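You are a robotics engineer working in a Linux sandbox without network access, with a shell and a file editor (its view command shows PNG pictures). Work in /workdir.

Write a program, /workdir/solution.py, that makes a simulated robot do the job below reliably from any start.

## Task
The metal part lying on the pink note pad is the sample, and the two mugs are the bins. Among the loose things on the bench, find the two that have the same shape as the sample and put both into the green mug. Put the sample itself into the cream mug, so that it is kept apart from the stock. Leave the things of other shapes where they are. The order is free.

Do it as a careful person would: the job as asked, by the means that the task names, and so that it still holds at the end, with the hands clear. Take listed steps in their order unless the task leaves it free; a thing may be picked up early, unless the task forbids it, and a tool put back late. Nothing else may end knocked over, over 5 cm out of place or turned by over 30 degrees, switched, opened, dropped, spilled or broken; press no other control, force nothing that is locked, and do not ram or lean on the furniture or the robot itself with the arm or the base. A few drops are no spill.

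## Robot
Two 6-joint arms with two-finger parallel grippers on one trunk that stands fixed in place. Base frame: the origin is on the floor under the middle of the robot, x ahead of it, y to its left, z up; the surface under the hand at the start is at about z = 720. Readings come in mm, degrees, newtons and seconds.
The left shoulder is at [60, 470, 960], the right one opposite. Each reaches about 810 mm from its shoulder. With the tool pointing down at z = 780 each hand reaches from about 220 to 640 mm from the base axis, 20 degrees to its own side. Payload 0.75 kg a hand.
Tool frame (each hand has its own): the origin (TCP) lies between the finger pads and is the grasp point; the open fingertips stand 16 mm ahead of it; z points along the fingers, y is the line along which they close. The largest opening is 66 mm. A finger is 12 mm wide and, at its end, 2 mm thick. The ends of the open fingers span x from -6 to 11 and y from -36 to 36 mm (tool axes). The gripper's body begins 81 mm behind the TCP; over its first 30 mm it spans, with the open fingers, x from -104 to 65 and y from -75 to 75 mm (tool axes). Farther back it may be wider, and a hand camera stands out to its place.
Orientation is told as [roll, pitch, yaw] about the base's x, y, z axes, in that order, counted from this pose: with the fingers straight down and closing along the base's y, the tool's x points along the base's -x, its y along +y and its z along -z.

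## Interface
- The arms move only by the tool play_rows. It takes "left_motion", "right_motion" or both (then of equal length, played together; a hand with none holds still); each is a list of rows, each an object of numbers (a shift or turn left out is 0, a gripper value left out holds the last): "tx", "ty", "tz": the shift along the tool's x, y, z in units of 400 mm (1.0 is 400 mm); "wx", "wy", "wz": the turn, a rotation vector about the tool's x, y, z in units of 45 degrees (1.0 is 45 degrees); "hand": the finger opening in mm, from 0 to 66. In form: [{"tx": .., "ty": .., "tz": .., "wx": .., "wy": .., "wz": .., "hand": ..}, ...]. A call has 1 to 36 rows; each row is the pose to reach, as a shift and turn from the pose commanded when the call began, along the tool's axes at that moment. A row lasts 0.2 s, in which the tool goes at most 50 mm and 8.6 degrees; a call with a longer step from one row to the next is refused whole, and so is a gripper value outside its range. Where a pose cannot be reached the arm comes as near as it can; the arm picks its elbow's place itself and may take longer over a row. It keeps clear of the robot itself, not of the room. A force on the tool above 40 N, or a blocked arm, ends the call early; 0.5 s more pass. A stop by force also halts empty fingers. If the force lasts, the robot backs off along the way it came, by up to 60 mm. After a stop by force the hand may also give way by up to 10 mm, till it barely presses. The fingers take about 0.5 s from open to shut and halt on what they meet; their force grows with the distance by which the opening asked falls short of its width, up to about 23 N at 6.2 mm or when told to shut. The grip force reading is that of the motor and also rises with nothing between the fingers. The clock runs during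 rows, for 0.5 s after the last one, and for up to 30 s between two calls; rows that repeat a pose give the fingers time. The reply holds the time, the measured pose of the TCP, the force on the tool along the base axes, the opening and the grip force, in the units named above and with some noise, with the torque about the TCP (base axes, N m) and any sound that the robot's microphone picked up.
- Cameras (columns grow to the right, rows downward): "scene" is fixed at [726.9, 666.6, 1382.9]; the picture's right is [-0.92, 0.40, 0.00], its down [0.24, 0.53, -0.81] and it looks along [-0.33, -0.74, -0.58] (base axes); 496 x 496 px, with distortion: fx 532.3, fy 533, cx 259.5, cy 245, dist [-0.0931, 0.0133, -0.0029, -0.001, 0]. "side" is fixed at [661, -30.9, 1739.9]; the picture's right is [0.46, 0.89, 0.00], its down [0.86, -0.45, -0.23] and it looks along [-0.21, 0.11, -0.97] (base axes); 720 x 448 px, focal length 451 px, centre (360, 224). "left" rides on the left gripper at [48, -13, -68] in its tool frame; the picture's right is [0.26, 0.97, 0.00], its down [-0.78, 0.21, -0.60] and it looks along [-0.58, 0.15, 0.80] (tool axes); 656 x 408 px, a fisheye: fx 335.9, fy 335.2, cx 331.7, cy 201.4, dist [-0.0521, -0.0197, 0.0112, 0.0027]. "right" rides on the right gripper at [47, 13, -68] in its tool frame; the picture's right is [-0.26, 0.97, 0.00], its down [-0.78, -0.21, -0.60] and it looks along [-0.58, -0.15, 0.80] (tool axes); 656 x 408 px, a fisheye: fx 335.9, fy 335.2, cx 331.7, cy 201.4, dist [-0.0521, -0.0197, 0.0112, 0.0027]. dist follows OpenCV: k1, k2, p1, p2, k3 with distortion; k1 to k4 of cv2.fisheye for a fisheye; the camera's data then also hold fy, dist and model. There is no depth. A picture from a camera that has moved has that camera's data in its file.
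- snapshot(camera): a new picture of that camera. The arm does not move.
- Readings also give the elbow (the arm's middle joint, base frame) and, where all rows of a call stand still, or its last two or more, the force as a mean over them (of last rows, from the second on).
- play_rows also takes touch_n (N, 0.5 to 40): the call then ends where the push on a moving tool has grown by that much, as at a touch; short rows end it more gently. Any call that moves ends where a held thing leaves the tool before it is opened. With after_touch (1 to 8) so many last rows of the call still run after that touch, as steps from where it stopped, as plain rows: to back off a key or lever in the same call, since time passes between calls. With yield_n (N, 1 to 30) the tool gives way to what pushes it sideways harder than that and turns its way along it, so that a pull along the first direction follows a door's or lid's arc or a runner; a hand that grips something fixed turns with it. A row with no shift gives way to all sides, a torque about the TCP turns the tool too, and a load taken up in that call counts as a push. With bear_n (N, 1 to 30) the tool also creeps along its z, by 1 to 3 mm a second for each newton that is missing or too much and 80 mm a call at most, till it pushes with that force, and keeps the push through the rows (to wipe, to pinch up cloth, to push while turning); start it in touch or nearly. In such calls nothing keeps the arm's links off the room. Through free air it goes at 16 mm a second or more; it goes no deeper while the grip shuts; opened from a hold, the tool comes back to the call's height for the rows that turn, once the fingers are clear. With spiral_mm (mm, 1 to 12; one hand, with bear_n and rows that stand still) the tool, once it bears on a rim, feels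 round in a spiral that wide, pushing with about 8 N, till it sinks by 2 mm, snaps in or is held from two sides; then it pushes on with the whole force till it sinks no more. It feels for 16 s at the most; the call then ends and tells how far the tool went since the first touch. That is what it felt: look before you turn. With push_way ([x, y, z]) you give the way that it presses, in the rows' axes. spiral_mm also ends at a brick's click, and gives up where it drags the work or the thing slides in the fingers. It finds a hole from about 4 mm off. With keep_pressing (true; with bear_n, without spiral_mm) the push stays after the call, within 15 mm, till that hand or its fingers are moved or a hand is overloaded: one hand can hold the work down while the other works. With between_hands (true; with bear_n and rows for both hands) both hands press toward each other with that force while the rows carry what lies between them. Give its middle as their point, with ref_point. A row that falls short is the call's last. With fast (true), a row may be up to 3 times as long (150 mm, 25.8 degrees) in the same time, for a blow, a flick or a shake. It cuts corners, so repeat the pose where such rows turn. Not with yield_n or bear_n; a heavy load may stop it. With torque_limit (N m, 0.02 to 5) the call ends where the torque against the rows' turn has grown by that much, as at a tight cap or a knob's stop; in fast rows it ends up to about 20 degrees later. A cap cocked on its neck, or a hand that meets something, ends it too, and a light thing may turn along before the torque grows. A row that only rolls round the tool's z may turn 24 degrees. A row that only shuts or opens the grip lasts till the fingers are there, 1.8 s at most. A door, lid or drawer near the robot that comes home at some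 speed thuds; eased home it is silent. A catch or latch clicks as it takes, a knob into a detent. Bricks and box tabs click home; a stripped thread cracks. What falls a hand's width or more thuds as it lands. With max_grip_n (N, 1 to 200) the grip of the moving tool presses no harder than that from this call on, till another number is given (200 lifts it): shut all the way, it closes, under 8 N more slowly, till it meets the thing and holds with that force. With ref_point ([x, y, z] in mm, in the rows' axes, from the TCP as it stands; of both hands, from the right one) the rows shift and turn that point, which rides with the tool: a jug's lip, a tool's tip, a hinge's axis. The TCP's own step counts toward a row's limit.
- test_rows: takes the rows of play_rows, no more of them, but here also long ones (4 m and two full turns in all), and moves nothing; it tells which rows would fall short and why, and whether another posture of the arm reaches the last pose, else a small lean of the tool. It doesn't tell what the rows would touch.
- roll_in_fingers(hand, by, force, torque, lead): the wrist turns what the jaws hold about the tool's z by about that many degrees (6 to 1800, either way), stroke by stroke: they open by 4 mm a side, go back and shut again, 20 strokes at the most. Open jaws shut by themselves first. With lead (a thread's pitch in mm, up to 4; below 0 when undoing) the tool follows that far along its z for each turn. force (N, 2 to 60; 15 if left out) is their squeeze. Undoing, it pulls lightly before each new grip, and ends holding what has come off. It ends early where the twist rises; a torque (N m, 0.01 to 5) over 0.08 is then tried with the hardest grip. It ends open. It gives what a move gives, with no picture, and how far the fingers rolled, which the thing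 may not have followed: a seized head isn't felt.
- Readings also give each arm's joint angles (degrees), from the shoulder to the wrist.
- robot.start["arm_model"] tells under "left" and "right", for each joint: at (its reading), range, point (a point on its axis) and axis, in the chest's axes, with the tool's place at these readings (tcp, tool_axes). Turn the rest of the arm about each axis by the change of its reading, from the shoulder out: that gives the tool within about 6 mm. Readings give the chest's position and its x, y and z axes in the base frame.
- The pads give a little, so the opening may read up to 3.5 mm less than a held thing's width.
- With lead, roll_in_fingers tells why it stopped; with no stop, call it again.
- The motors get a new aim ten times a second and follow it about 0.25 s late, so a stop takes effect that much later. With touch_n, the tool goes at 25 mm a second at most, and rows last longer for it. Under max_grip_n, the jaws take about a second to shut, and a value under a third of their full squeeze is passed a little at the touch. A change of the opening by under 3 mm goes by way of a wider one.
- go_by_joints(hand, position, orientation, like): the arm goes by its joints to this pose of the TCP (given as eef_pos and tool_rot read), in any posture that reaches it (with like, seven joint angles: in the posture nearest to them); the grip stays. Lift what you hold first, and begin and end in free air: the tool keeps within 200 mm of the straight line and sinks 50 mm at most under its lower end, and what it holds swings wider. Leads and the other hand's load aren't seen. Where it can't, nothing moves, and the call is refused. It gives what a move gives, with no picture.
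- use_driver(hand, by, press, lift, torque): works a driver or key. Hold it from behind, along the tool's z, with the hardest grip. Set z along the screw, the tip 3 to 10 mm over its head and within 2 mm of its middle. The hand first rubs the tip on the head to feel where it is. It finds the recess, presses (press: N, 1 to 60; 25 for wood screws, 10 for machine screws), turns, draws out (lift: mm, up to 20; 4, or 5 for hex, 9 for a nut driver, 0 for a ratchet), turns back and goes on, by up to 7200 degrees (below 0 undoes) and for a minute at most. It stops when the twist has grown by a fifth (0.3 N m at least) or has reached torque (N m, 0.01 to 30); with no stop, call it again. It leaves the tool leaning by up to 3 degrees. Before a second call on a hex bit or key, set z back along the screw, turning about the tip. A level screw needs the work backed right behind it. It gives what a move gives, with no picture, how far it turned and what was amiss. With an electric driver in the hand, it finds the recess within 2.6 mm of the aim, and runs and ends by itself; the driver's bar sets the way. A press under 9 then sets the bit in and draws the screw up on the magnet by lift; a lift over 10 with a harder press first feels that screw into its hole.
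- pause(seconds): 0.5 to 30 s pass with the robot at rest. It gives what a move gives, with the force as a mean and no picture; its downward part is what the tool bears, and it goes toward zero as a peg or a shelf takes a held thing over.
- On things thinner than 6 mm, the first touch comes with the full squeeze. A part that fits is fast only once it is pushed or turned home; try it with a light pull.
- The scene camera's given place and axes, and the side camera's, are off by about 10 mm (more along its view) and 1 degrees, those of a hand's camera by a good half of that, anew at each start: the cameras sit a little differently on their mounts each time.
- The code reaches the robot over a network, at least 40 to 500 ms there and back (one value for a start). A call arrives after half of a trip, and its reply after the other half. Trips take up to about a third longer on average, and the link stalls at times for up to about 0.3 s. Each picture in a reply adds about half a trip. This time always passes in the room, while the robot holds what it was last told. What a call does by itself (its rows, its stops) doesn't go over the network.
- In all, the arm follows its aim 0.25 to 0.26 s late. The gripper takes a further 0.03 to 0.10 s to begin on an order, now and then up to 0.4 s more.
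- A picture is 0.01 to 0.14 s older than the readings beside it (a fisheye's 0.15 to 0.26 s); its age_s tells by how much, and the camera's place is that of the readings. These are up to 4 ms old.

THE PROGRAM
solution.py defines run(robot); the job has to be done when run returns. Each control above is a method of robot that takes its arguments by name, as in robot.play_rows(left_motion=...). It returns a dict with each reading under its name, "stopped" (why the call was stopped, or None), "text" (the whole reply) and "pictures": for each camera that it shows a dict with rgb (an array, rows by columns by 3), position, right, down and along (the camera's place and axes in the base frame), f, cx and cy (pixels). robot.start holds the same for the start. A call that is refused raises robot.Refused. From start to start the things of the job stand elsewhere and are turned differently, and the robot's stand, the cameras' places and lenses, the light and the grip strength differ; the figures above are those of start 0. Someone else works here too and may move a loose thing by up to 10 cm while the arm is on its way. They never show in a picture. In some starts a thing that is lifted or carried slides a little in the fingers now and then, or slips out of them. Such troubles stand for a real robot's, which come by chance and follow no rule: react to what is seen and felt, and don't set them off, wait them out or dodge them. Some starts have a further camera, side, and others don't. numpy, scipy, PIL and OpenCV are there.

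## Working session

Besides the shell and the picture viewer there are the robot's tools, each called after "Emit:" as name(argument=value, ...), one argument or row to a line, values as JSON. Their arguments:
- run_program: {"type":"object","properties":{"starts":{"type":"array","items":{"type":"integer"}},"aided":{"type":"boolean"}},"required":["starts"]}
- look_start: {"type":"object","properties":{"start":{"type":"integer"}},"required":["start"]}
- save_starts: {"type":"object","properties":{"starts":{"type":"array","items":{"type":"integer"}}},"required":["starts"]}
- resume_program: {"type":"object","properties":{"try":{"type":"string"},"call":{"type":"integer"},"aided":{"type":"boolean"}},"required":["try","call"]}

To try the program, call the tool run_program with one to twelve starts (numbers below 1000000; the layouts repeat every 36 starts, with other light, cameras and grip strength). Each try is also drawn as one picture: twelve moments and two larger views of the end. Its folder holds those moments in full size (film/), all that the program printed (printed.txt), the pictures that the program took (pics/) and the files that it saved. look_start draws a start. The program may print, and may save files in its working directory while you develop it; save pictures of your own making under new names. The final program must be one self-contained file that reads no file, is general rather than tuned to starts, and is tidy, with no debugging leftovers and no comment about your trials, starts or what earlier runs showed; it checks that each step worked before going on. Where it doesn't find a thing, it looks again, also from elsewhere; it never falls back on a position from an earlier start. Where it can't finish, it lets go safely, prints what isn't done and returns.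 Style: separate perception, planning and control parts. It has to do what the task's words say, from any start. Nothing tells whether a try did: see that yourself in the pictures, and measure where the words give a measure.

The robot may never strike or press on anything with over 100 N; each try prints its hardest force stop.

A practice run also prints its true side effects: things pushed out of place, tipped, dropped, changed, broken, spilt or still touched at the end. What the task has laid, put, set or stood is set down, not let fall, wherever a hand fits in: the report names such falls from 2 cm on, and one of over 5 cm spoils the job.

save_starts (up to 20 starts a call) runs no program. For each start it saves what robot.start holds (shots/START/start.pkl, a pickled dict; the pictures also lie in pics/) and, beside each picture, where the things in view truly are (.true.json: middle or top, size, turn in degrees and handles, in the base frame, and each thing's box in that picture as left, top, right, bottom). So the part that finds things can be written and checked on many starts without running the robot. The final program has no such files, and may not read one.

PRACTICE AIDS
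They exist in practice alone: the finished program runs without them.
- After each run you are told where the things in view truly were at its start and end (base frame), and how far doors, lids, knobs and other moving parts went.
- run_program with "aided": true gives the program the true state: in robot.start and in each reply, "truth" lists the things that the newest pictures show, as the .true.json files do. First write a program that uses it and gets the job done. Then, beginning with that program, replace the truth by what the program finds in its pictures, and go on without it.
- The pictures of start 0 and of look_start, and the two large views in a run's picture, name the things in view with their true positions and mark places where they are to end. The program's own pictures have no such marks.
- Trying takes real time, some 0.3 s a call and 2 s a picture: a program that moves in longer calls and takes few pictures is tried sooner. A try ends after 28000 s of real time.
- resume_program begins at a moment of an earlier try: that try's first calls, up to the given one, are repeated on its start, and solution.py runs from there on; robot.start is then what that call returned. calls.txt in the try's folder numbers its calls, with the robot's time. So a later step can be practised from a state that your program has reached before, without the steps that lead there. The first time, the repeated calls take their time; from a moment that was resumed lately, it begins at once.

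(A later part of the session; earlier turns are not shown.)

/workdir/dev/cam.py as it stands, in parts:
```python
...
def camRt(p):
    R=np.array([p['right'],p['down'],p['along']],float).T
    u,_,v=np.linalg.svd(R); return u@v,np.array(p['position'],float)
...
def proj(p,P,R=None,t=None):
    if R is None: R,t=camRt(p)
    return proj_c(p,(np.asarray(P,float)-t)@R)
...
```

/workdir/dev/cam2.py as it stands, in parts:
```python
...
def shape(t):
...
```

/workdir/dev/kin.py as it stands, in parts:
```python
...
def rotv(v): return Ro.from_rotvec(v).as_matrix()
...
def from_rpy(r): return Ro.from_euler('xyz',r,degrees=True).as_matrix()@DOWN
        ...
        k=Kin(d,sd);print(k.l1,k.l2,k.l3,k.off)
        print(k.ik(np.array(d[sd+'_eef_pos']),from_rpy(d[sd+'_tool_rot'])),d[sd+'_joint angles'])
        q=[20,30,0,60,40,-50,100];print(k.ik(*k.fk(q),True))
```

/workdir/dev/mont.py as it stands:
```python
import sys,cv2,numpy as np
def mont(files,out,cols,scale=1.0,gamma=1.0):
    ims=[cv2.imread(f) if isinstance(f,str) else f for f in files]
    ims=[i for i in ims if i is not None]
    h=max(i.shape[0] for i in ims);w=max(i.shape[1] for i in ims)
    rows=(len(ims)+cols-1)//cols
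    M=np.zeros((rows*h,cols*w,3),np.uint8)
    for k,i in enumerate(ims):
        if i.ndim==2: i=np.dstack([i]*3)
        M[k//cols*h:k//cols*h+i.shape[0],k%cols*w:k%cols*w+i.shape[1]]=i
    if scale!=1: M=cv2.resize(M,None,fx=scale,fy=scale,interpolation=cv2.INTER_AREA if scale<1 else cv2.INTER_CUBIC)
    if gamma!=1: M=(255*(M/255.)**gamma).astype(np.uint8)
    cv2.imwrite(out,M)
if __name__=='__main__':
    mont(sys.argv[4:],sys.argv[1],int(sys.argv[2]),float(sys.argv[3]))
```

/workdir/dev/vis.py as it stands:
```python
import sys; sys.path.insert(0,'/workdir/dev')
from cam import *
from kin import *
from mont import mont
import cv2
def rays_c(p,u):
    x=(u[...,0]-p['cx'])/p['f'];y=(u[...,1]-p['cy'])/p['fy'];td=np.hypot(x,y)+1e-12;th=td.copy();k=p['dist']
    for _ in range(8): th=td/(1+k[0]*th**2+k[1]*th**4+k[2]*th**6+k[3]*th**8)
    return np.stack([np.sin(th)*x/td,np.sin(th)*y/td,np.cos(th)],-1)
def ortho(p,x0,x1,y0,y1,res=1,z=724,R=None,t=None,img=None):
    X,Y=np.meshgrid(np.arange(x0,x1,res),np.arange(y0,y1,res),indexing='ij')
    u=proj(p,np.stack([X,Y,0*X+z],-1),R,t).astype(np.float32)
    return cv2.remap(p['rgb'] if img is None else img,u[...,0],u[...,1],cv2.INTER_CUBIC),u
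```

View /workdir/dev/m1.png

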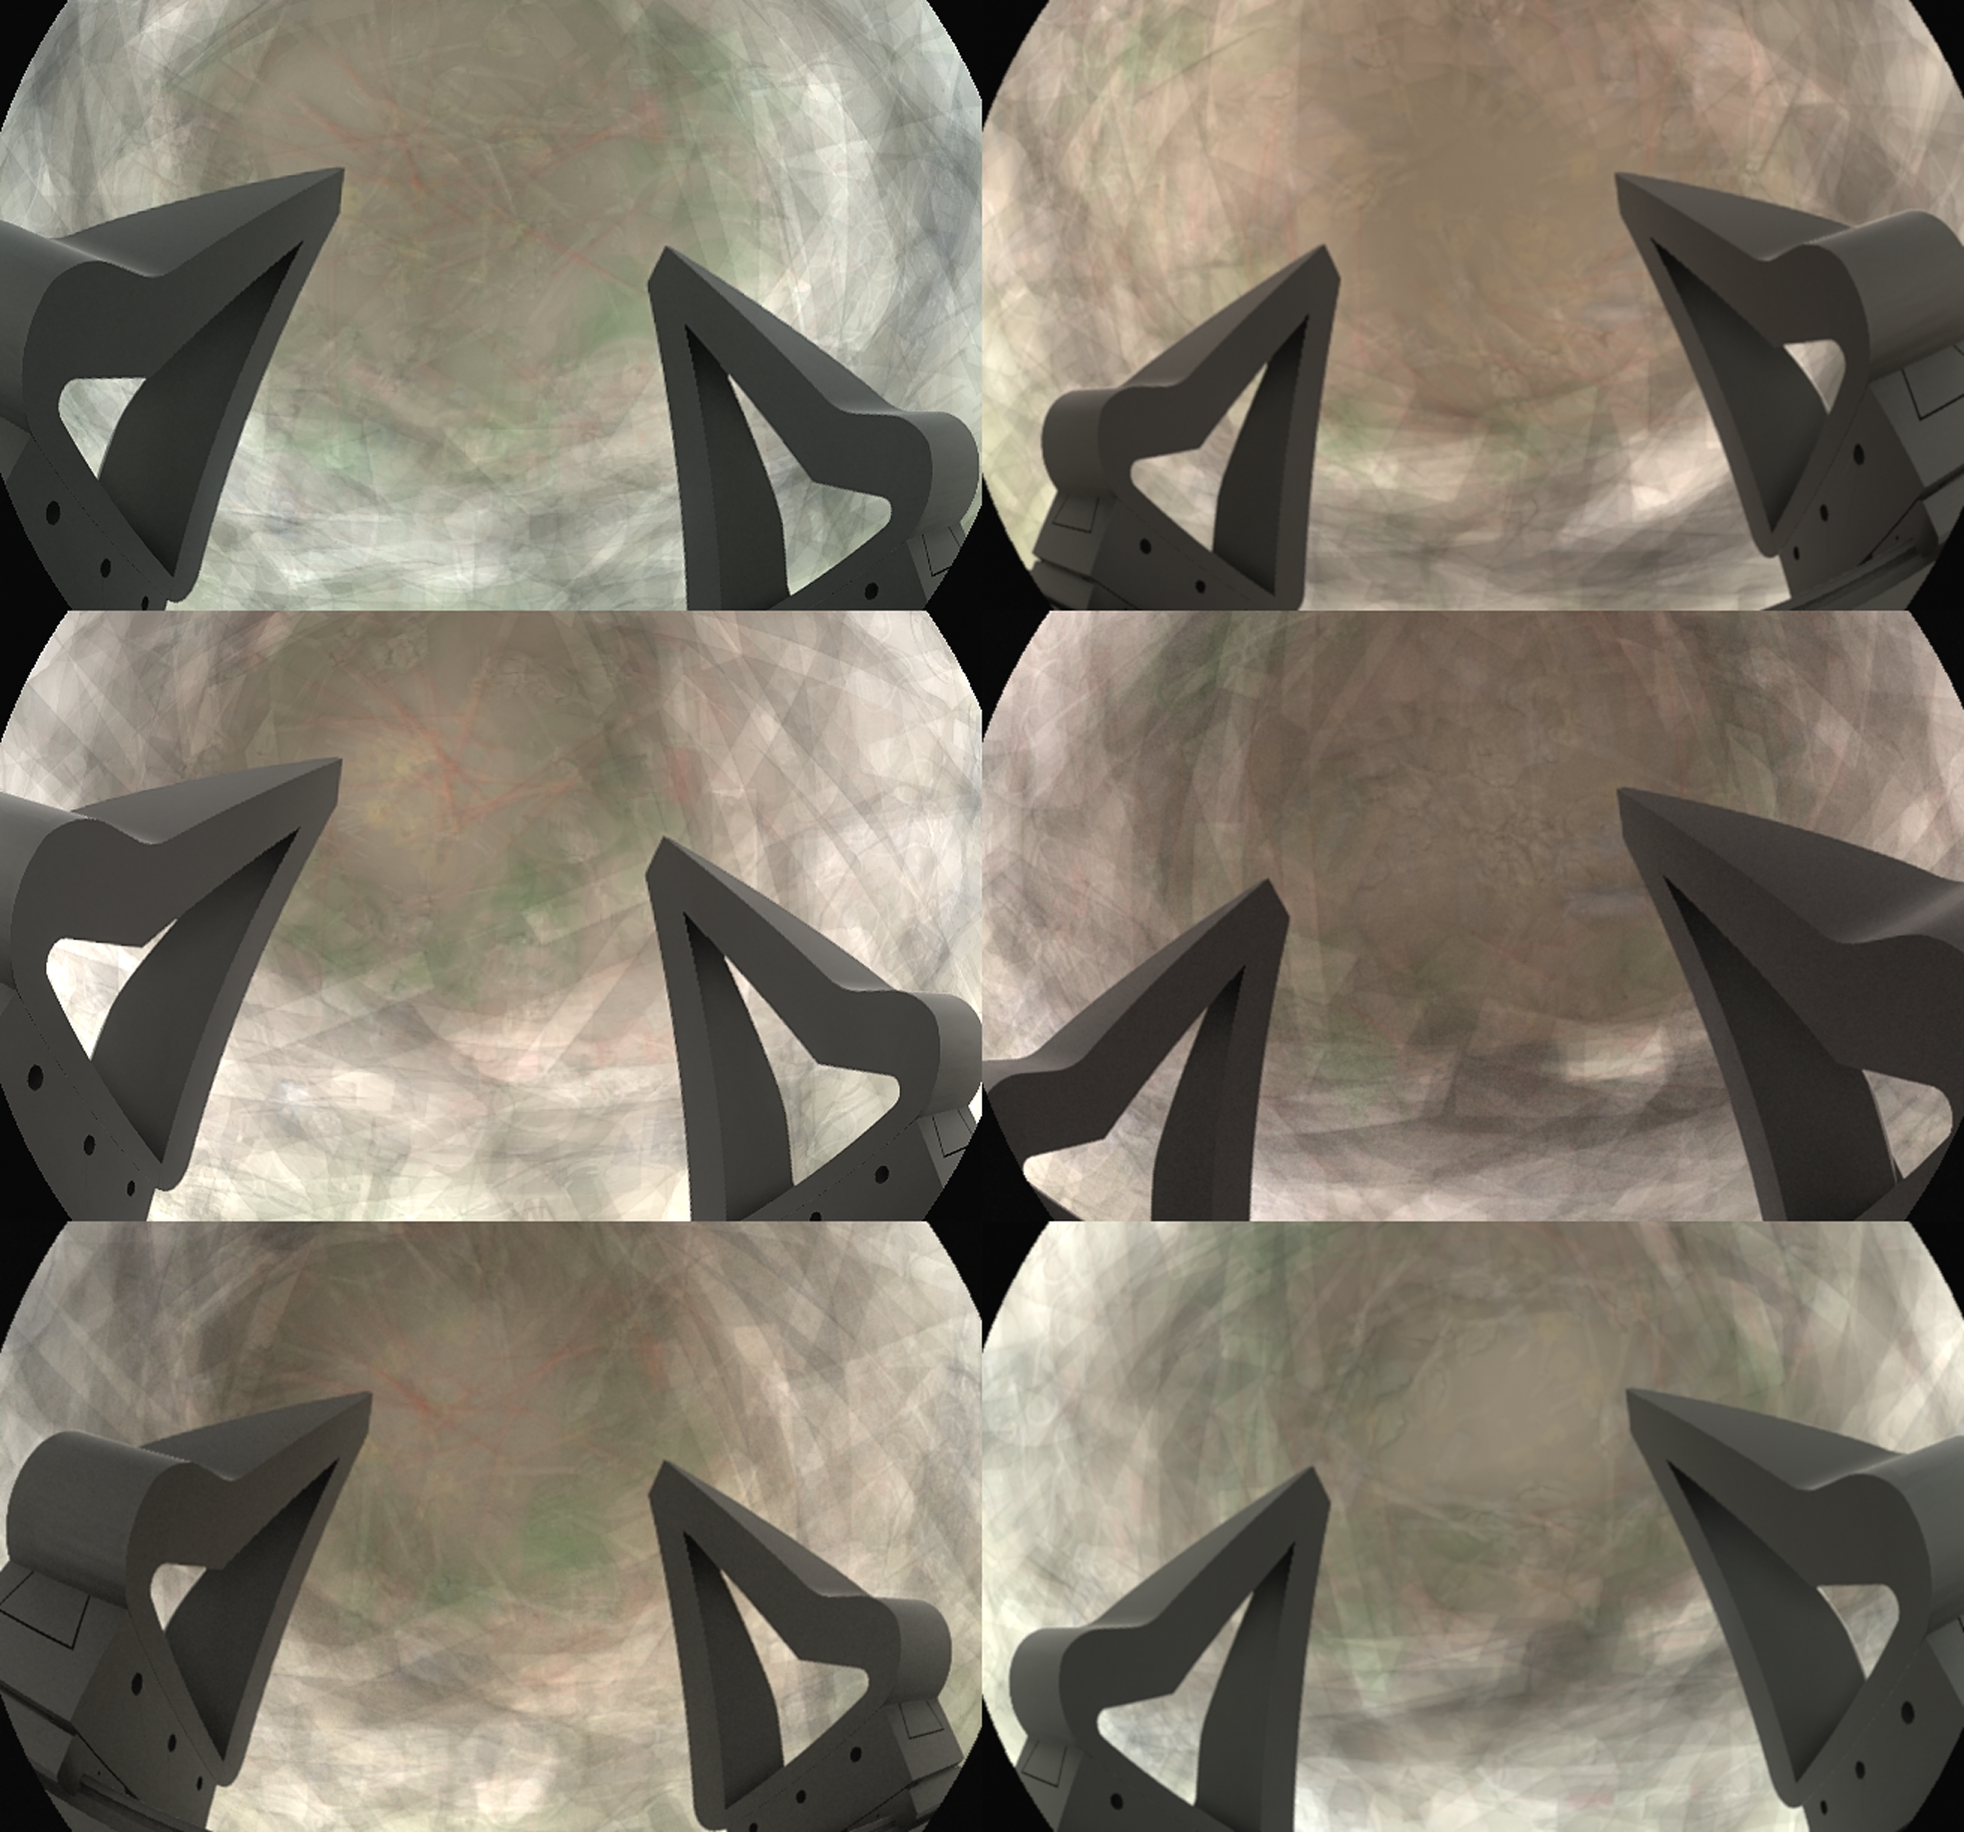

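```bash
cd /workdir; cat > dev/fing.py <<'E'
import sys; sys.path.insert(0,'/workdir/dev')
from vis import *
from scipy.ndimage import map_coordinates
np.set_printoptions(precision=2,suppress=True,linewidth=200)
obs=[
 (dict(A=(345,169),B=(341,212),H=(304,240),s1=(53,514),s2=(105,569),s3=(145,604),Hb=(173,577),V=(160,277)),dict(A=(667,246),B=(649,286),H=(687,324),K=(817,482),V=(848,410),s1=(873,592))),
 (dict(A=(344,245),B=(359,279),H=(327,315),K=(220,448),V=(193,386),s1=(163,547),s2=(218,587),Hb=(293,596)),dict(A=(634,173),B=(638,211),H=(670,237),V=(785,261),s1=(878,455),s2=(843,513),s3=(816,554),Hb=(791,531))),
 (dict(A=(342,147),B=(338,190),H=(301,215),K=(143,337),V=(158,234),s1=(35,468),s2=(89,535),s3=(131,578),Hb=(163,555)),dict(A=(665,226),B=(647,265),H=(686,302),K=(818,453),V=(856,380),s1=(883,564))),
 (dict(A=(288,268),B=(308,307),H=(263,354),K=(124,529)),dict(A=(637,178),B=(642,224),H=(683,263),V=(866,333))),
 (dict(A=(373,171),B=(371,208),H=(338,235),s1=(137,463),s2=(172,522),s3=(203,562),Hb=(225,539),K=(222,348),V=(236,259)),dict(A=(665,240),B=(650,274),H=(685,309),K=(793,439),V=(822,374),s1=(857,534),s2=(802,577),s3=(755,607),Hb=(727,588))),
 (dict(A=(333,245),B=(349,281),H=(314,319),K=(201,469),V=(168,406),s1=(135,581)),dict(A=(646,167),B=(649,208),H=(686,237),V=(828,270),s1=(927,492),s2=(880,549),s3=(843,587),Hb=(817,562)))]
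cams=[]
for s in (0,15,16):
    d=pickle.load(open(f'runs/004_start{s}/cal.pkl','rb'))
    for sd in('left','right'):
        L=[l for l in d['log'] if l['side']==sd];l=L[3]
        R=from_rpy(l['r'][sd+'_tool_rot']);Rc,tc=camRt(l['pic'])
        cams.append((l['pic'],R.T@Rc,R.T@(tc-l['r'][sd+'_eef_pos']),np.log(np.array([l['pic']['rgb'] for l in L])+3.).mean(0).mean(-1)))
names=['A','B','H','K','V','s1','s2','s3','Hb']
X0=np.array([[6,33,16],[-6,33,16],[0,34,0],[10,36,-30],[20,36,-30],[0,40,-50],[-5,40,-50],[-15,40,-50],[-15,38,-45.]])
def cam(i,x): return cams[i][0],rotv(x[6*i:6*i+3])@cams[i][1],cams[i][2]+x[6*i+3:6*i+6]
def res(x):
    X=x[36:].reshape(-1,3);r=[]
    for i,o in enumerate(obs):
        p,R,t=cam(i,x)
        for sg,f in zip((-1,1),o):
            for n,u in f.items(): r+=list((proj(p,X[names.index(n)]*[1,sg,1],R,t)-((np.array(u)+.5)/1.5-.5))*(0.3 if n=='V' else 1.5))
        r+=list(x[6*i:6*i+3]/0.007)+list(x[6*i+3:6*i+6]/4)
    r+=[(X[0,2]+X[1,2]-32)*3,(X[0,1]+X[1,1]-66)*5,(X[0,0]+X[1,0])*.3]
    return np.array(r)
s=least_squares(res,np.r_[np.zeros(36),X0.ravel()],x_scale='jac')
print(np.std(s.fun))
for n,X in zip(names,s.x[36:].reshape(-1,3)): print(n,X)
for i in range(6): print(np.degrees(s.x[6*i:6*i+3]),s.x[6*i+3:6*i+6],cams[i][1].T@s.x[6*i+3:6*i+6])
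pickle.dump([cam(i,s.x)+(cams[i][3],) for i in range(6)],open('dev/fingcams.pkl','wb'))
E
python3 dev/fing.py
```

```text
1.0387919920004196
A [ 6.32 33.33 16.94]
B [-2.2  32.57 15.16]
H [ 0.53 34.96 -1.5 ]
K [  7.98  39.61 -42.36]
V [ 18.47  38.34 -39.4 ]
s1 [ 10.6   40.94 -61.92]
s2 [ -1.02  40.66 -62.01]
s3 [-11.86  39.92 -62.19]
Hb [-17.48  39.57 -55.77]
[-0.   -0.21 -0.23] [-2.23 -0.11 -2.65] [-0.68  3.29 -0.87]
[-0.5   0.27  0.45] [  2.21   0.95 -12.63] [  0.34   5.65 -11.54]
[-0.34 -0.21 -0.21] [-5.83 -1.7  -4.74] [-3.14  7.   -0.71]
[-0.09 -0.02  0.55] [-6.7   6.34  8.06] [ 7.85 -0.9   9.36]
[-0.07  0.1   0.52] [  0.65  -4.38 -13.13] [ -4.06   6.42 -11.58]
[-0.18 -0.34  0.25] [ 0.04  2.   -4.73] [ 1.92  2.38 -4.12]
```

```bash
cd /workdir; cat > dev/fing2.py <<'E'
import sys; sys.path.insert(0,'/workdir/dev')
from vis import *
from scipy.ndimage import map_coordinates, gaussian_filter
np.set_printoptions(precision=2,suppress=True,linewidth=200)
cams=pickle.load(open('dev/fingcams.pkl','rb'))
E3=[[(62,239),(898,409)],[(141,386),(866,228)],[(78,208),(893,379)],[None,(940,266)],[(138,227),(878,377)],[(108,407),(915,233)]]
E1=[[(192,590),(689,610)],[(322,600),(778,548)],[(182,565),(692,610)],[(268,610),(803,610)],[(238,555),(696,590)],[(312,610),(803,575)]]
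def fit(a,b,O):
    def res(x):
        r=[]
        for (p,R,t,_),o in zip(cams,O):
            for sg,u in zip((-1,1),o):
                if u is None: continue
                d=R@rays_c(p,(np.array(u)+.5)/1.5-.5);n=np.cross(np.array(a)*[1,sg,1]-t,np.r_[x,b[2]]*[1,sg,1]-t);r.append(335*d@n/np.linalg.norm(n))
        return r
    s=least_squares(res,b[:2]);print(s.x,s.fun);return np.r_[s.x,b[2]]
A=np.array([6.32,33.33,16.94]);B=np.array([-2.2,32.57,15.16])
D=fit(A+[0,1,0],[20,58,-38],E3);C=fit(B,[-20,37,-54],E1)
def edges(P,n=30,lo=.04,hi=.96):
    out=[]
    for i,(p,R,t,g) in enumerate(cams):
        for sg in(-1,1):
            s=np.linspace(lo,hi,n)[:,None];X=(P[0]*(1-s)+P[1]*s)*[1,sg,1];u=proj(p,X,R,t);tg=np.gradient(u,axis=0);nr=tg[:,::-1]*[1,-1];nr/=np.linalg.norm(nr,axis=1)[:,None]
            k=np.arange(-5,5.1,.25);U=u[:,None]+k[None,:,None]*nr[:,None]
            v=map_coordinates(gaussian_filter(np.exp(g),.7),[U[...,1],U[...,0]],order=3,mode='nearest');j=abs(np.gradient(v,axis=1)).argmax(1)
            ok=(u[:,0]>30)&(u[:,0]<620)&(u[:,1]<400)
            out.append((i,sg,U[np.arange(n),j][ok],np.where(ok,k[j]*sg,np.nan)))
    return out
def refine(P,**k):
    O=edges(P,**k)
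    def res(x):
        Q=P+np.c_[x.reshape(2,2),[0,0]];r=[x/3]
        for i,sg,u,_ in O:
            p,R,t,g=cams[i];n=np.cross(Q[0]*[1,sg,1]-t,Q[1]*[1,sg,1]-t);r.append(335*rays_c(p,u)@R.T@n/np.linalg.norm(n))
        return np.concatenate(r)
    s=least_squares(res,np.zeros(4),loss='soft_l1',f_scale=.5);Q=P+np.c_[s.x.reshape(2,2),[0,0]]
    print(Q,np.median(abs(s.fun)));print(np.nanmedian([o[3] for o in edges(Q,**k)],0));return Q
e3=refine(np.array([A+[0,1,0],D]));e1=refine(np.array([B,C]));e2=refine(np.array([A,B]),n=6,lo=.2,hi=.8)
ims=[]
for p,R,t,g in cams:
    im=cv2.resize(np.dstack([(np.exp(g)*2.5).clip(0,255).astype(np.uint8)]*3),None,fx=1.5,fy=1.5)
    for sg in(-1,1):
        hull=[[e1[0],e1[1],e3[0],e3[1],A,[18.5,38,-39],[-20,60,-54]],[[x,y,z] for x,z in [(18,-39),(25,-44),(27,-50),(24,-57),(15,-64),(-20,-64),(-20,-54),(10,-90),(-20,-90)] for y in(39,64)]]
        for H in hull:
            H=np.array(H,float);s=np.linspace(0,1,7)[:,None,None,None];X=(H[None,:,None]*s+H[None,None]*(1-s)).reshape(-1,3)
            cv2.polylines(im,[cv2.convexHull((proj(p,X*[1,sg,1],R,t)*1.5).astype(np.int32))],True,(0,255,0))
    ims.append(im)
mont(ims,'dev/m1.png',2)
E
python3 dev/fing2.py
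```

```text
[18.68 53.64] [ 1.54 -1.25  0.8  -0.04 -5.73  0.84  1.64  1.5  -3.01  0.26 -1.3 ]
[-30.08  41.6 ] [-2.09  0.64  0.43  1.85 -1.25  0.79 -0.13 -6.93 -3.39 -1.16  0.77 -0.69]
[[  6.44  34.47  16.94]
 [ 18.74  54.87 -38.  ]] 0.3513793247877863
[-0.12 -0.38  0.    0.   -0.12  0.    0.12  0.12  0.    0.12  0.    0.    0.    0.    0.12  0.   -0.12  0.    0.    0.    0.   -0.25  0.    0.    0.    0.    0.12  0.   -0.25 -0.5 ]
[[ -3.02  32.71  15.16]
 [-26.87  39.37 -54.  ]] 0.5529049549923498
[ 0.    0.25  0.    0.    0.12  0.    0.    0.    0.12  0.    0.12  0.12  0.    0.    0.    0.    0.   -0.12  0.12  0.12 -0.12  0.   -0.12  0.12  0.    0.    0.    0.   -0.12  0.25]
[[ 6.76 33.2  16.94]
 [-3.24 32.53 15.16]] 0.5163141476208499
[ 0.12  0.12  0.   -0.12  0.   -0.12]
```

View /workdir/dev/m1.png

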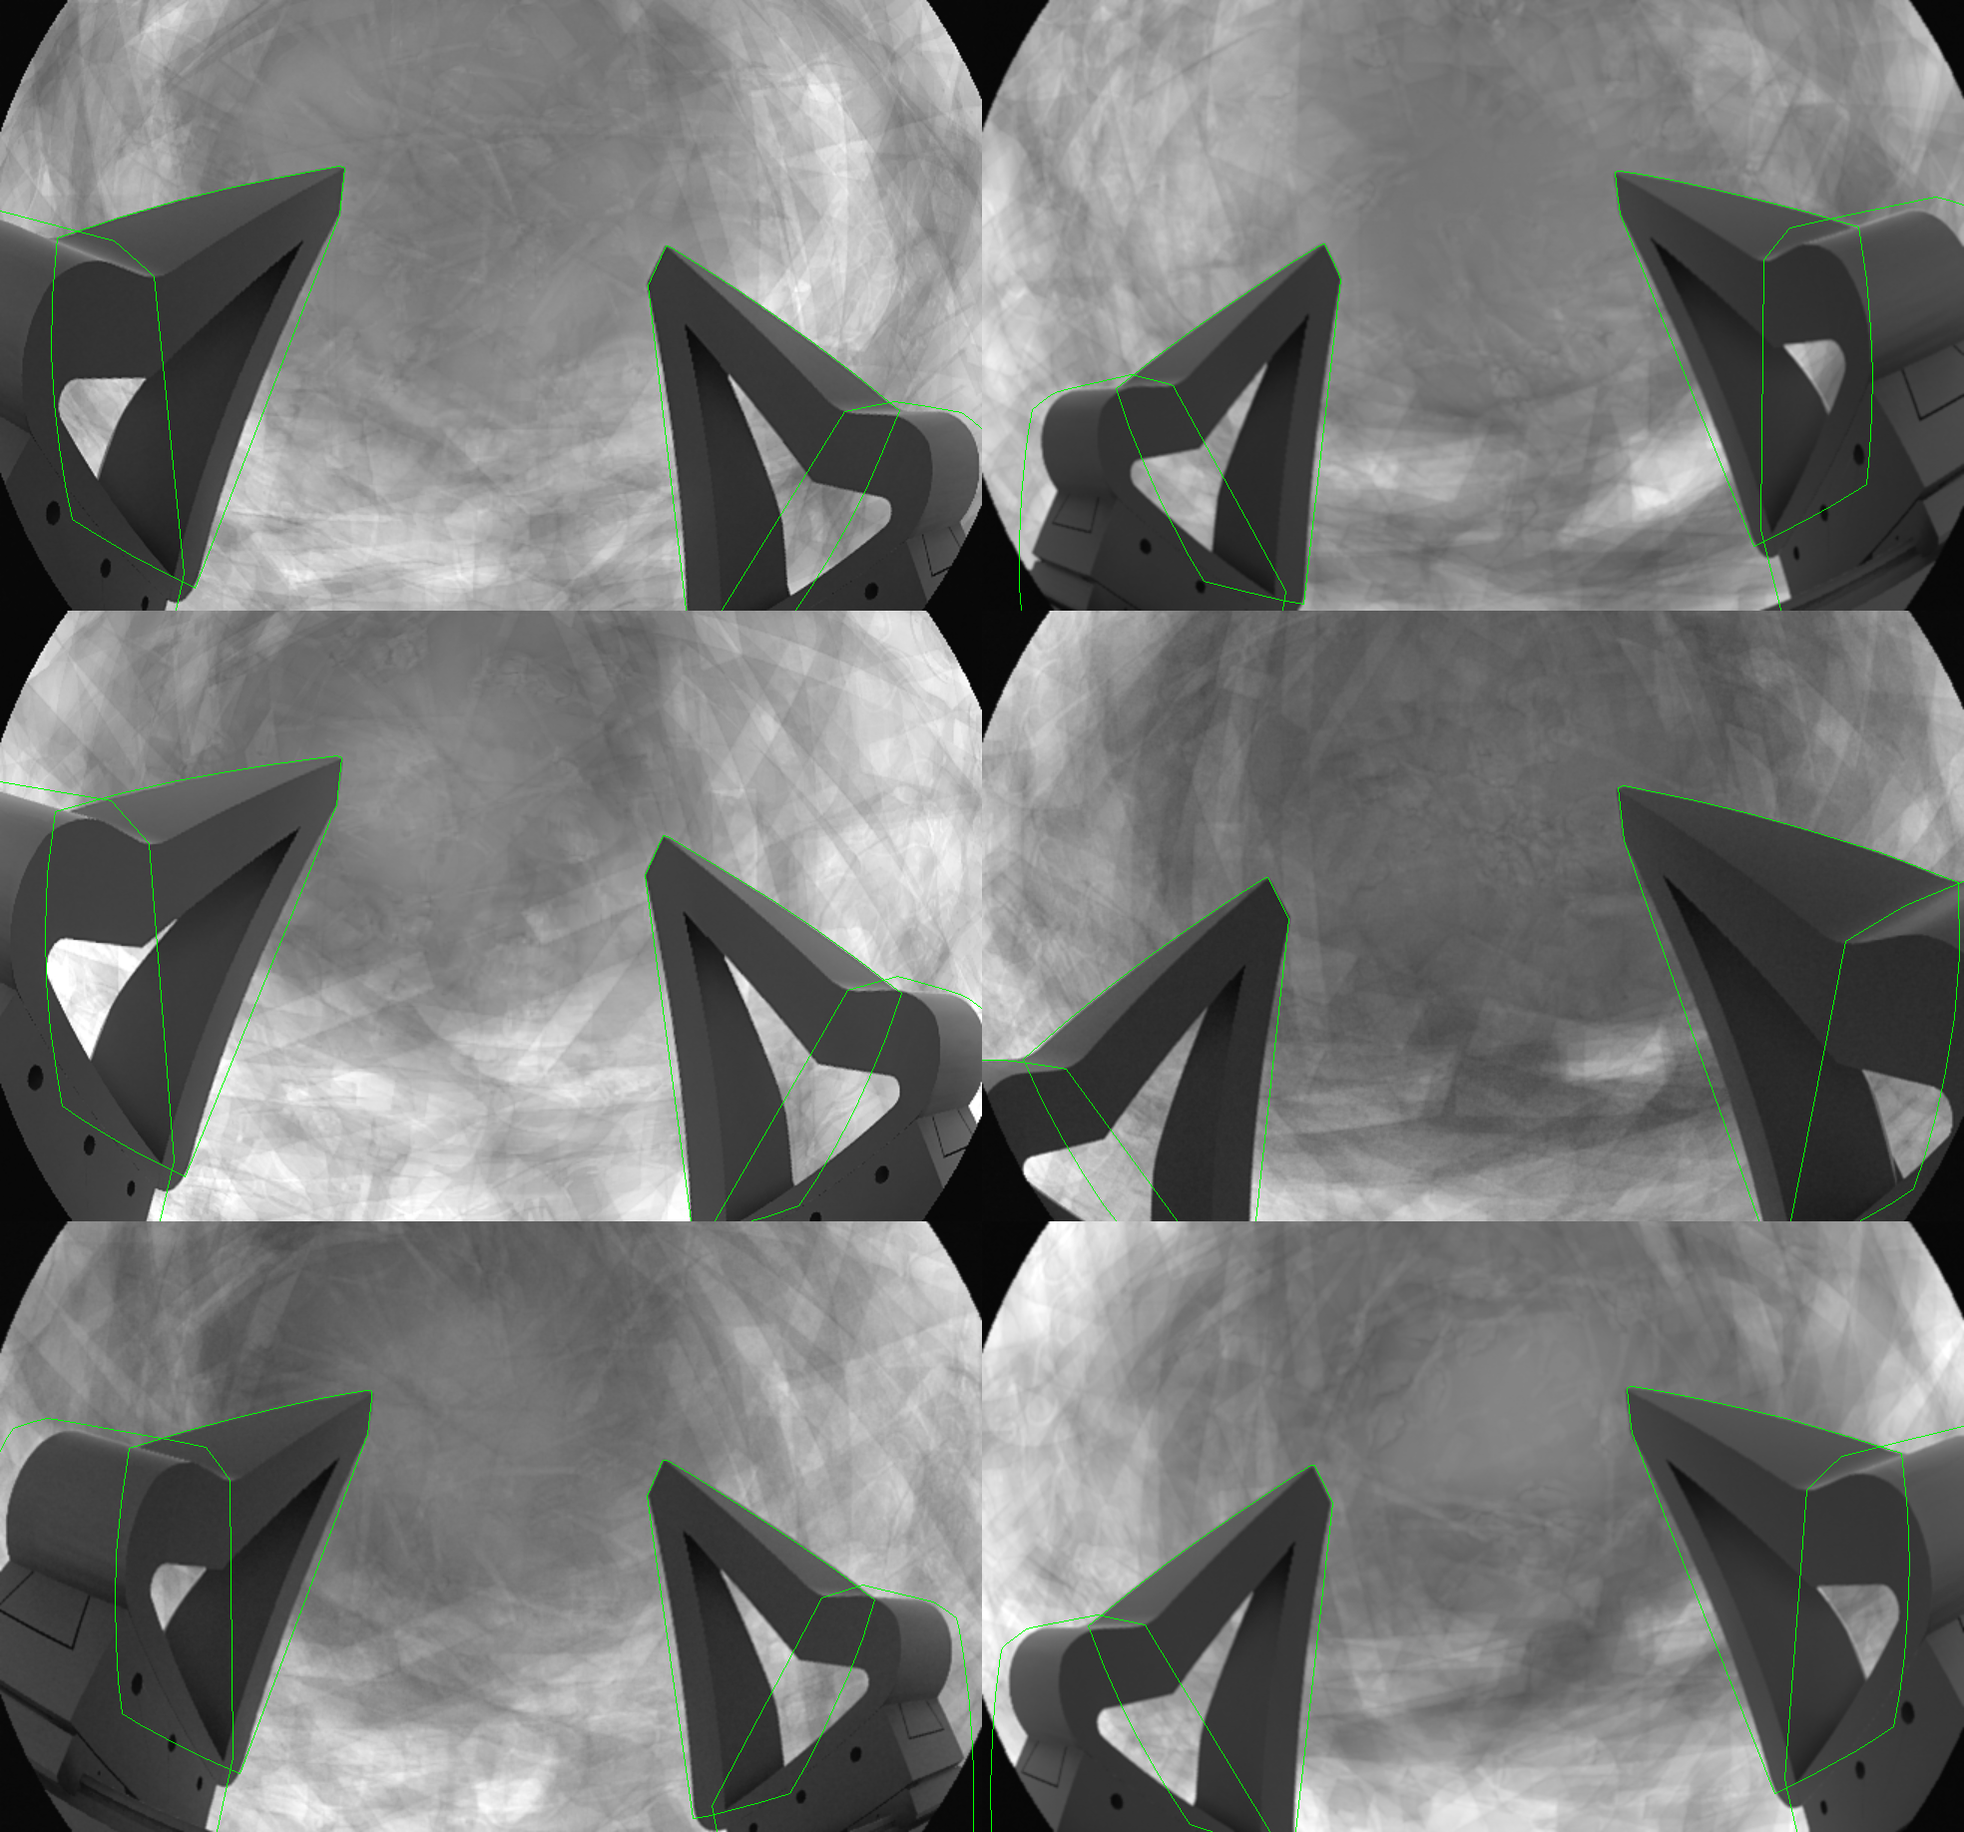

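```bash
cd /workdir; cat > dev/ba1.py <<'E'
import sys; sys.path.insert(0,'/workdir/dev')
from vis import *
from scipy.sparse import lil_matrix
np.set_printoptions(precision=1,suppress=True,linewidth=200)
fc=pickle.load(open('dev/fingcams.pkl','rb'))
HULL=[[[-3,-.3,15.2],[-27,6.4,-54],[6.4,1.5,17],[18.7,22,-38],[6.5,.3,17],[18.5,5,-39],[-20,27,-54]],[[x,y,z] for x,z in [(18,-39),(25,-44),(27,-50),(24,-57),(15,-64),(-24,-64),(-24,-54),(10,-90),(-24,-90)] for y in(6,33)]]
def fmask(p,R,t,w=66):
    m=np.ones(p['rgb'].shape[:2],np.uint8)
    for sg in(-1,1):
        for H in HULL:
            H=np.array(H,float)+[0,w/2,0];s=np.linspace(0,1,7)[:,None,None,None];X=(H[None,:,None]*s+H[None,None]*(1-s)).reshape(-1,3)
            cv2.fillConvexPoly(m,cv2.convexHull(proj(p,X*[1,sg,1],R,t).astype(np.int32)),0)
    y,x=np.mgrid[:408,:656];m[np.hypot(x-p['cx'],y-p['cy'])>335]=0;m[385:]=0
    return cv2.erode(m,np.ones((5,5)))
def feats(p,m):
    g=np.log(p['rgb'].astype(np.float32).mean(-1)+12)
    o,u=ortho(p,100,950,-450,450,1,725,img=g);mm=cv2.remap(m,u[...,0],u[...,1],cv2.INTER_NEAREST)
    X,Y=np.mgrid[100:950,-450:450];t=p['position'];mm[np.hypot(X-t[0],Y-t[1])>1.7*(t[2]-720)]=0
    mf=mm.astype(np.float32)
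    o=o-cv2.GaussianBlur(o*mf,(0,0),25)/(cv2.GaussianBlur(mf,(0,0),25)+1e-3);o=((o*mf)*110+128).clip(0,255).astype(np.uint8)
    sift=cv2.SIFT_create(contrastThreshold=.02,edgeThreshold=8)
    k=sift.detect(o,cv2.erode(mm,np.ones((15,15))))
    k=list({(round(a.pt[0]),round(a.pt[1])):a for a in k if a.size<25}.values())
    for a in k:a.angle=0
    k,d=sift.compute(o,k)
    P=np.array([[a.pt[1]+100,a.pt[0]-450,725] for a in k])
    return P,proj(p,P),d,o
if __name__=='__main__':
  for si,s in enumerate((0,15,16)):
    d=pickle.load(open(f'runs/004_start{s}/cal.pkl','rb'));L=d['log']
    M={sd:fmask(*fc[2*si+j][:3]) for j,sd in enumerate(('left','right'))}
    F=[feats(l['pic'],M[l['side']]) for l in L]
    print([len(f[0]) for f in F])
    bf=cv2.BFMatcher();pairs=[]
    for i in range(len(L)):
        for j in range(i):
            gate=(np.linalg.norm(F[i][0][:,None]-F[j][0][None],axis=2)<110).astype(np.uint8)
            mm=[m[0] for m in bf.knnMatch(F[i][2],F[j][2],2,gate) if len(m)>1 and m[0].distance<.75*m[1].distance]
            if len(mm)<8: continue
            a=np.array([m.queryIdx for m in mm]);b=np.array([m.trainIdx for m in mm])
            H,inl=cv2.findHomography(F[i][0][a,:2],F[j][0][b,:2],cv2.RANSAC,5)
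            if H is None or inl.sum()<7: continue
            inl=inl.ravel()>0;pairs.append((i,j,a[inl],b[inl]))
    cnt=np.zeros(len(L),int)
    for i,j,a,b in pairs: cnt[i]+=len(a);cnt[j]+=len(a)
    print(len(pairs),cnt)
    pickle.dump(([f[:2] for f in F],pairs),open(f'dev/pairs{s}.pkl','wb'))
    if s==15: mont([f[3] for f in F[::10]],'dev/m1.png',3,.7)
E
time python3 dev/ba1.py
```

```text
[1309, 537, 584, 743, 506, 448, 839, 1143, 352, 844, 814, 1301, 658, 717, 380, 1001, 891, 649, 490, 815, 714, 818, 1275, 973, 543, 402, 607, 746, 336, 292, 300, 256, 378, 180, 276, 192, 300, 383, 342, 289, 285, 264, 326, 299, 259, 325, 320, 248, 313, 221, 290, 296, 394, 305, 309, 239]
1372 [1694  955  654  906  788  744 1101 1308  598  790 1166 1700 1035 1443  565 1428 1053  812  632 1085  695  950 1470 1650  916  644  878 1169 1180 1135 1062  881 1206  786 1038  821 1014 1229 1100
 1025 1104  922 1172  767  975 1016 1200  762 1062  797  746 1210  752 1006 1017 1002]
[1203, 519, 405, 504, 475, 852, 884, 274, 699, 868, 1134, 390, 568, 389, 522, 740, 328, 680, 396, 790, 980, 720, 774, 430, 341, 257, 557, 265, 1227, 1945, 2295, 3173, 2358, 1659, 1708, 1438, 3004, 1856, 1617, 1663, 2571, 1504, 1684, 1896, 1934, 1323, 1598, 1265, 2387, 1639, 2758, 2544, 2194, 1218, 1376, 1862]
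1508 [1689  878 1044 1155 1258 1552  987  684 1191 1376 1524  865 1690  884 1066 1226  818 1464  980 1157 1250 1038 1565 1081  845  880 1335  784  806 1654 1174 1331 1640 1082 1183  839 1543 1131 1281
  990 1346 1224 1121 1283 1077 1003 1420 1243 1355 1042 1284 1348 1451  995  941 1017]
[1476, 1166, 1130, 1510, 1568, 1500, 1335, 822, 1477, 1722, 1776, 1061, 834, 1227, 1646, 951, 1066, 1205, 997, 2050, 1968, 1912, 1521, 1383, 908, 945, 1849, 431, 199, 293, 261, 403, 294, 213, 258, 247, 329, 278, 264, 269, 359, 240, 225, 270, 248, 229, 157, 267, 389, 267, 270, 279, 311, 183, 357, 322]
1377 [1598  750 1063  928 1207 1002  912  564 1080  982 1622 1044 1371  566  989  986  681 1110  616 1034 1272  845 1476 1053  707 1066 1110  790  520 1088  783 1064 1101  928  850  852 1229  866 1210
  852 1266  927  713  944  760  814  802  986 1037  957 1156 1128 1348  711  911  691]
real	3m19.169s
user	3m17.417s
sys	0m17.022s
```

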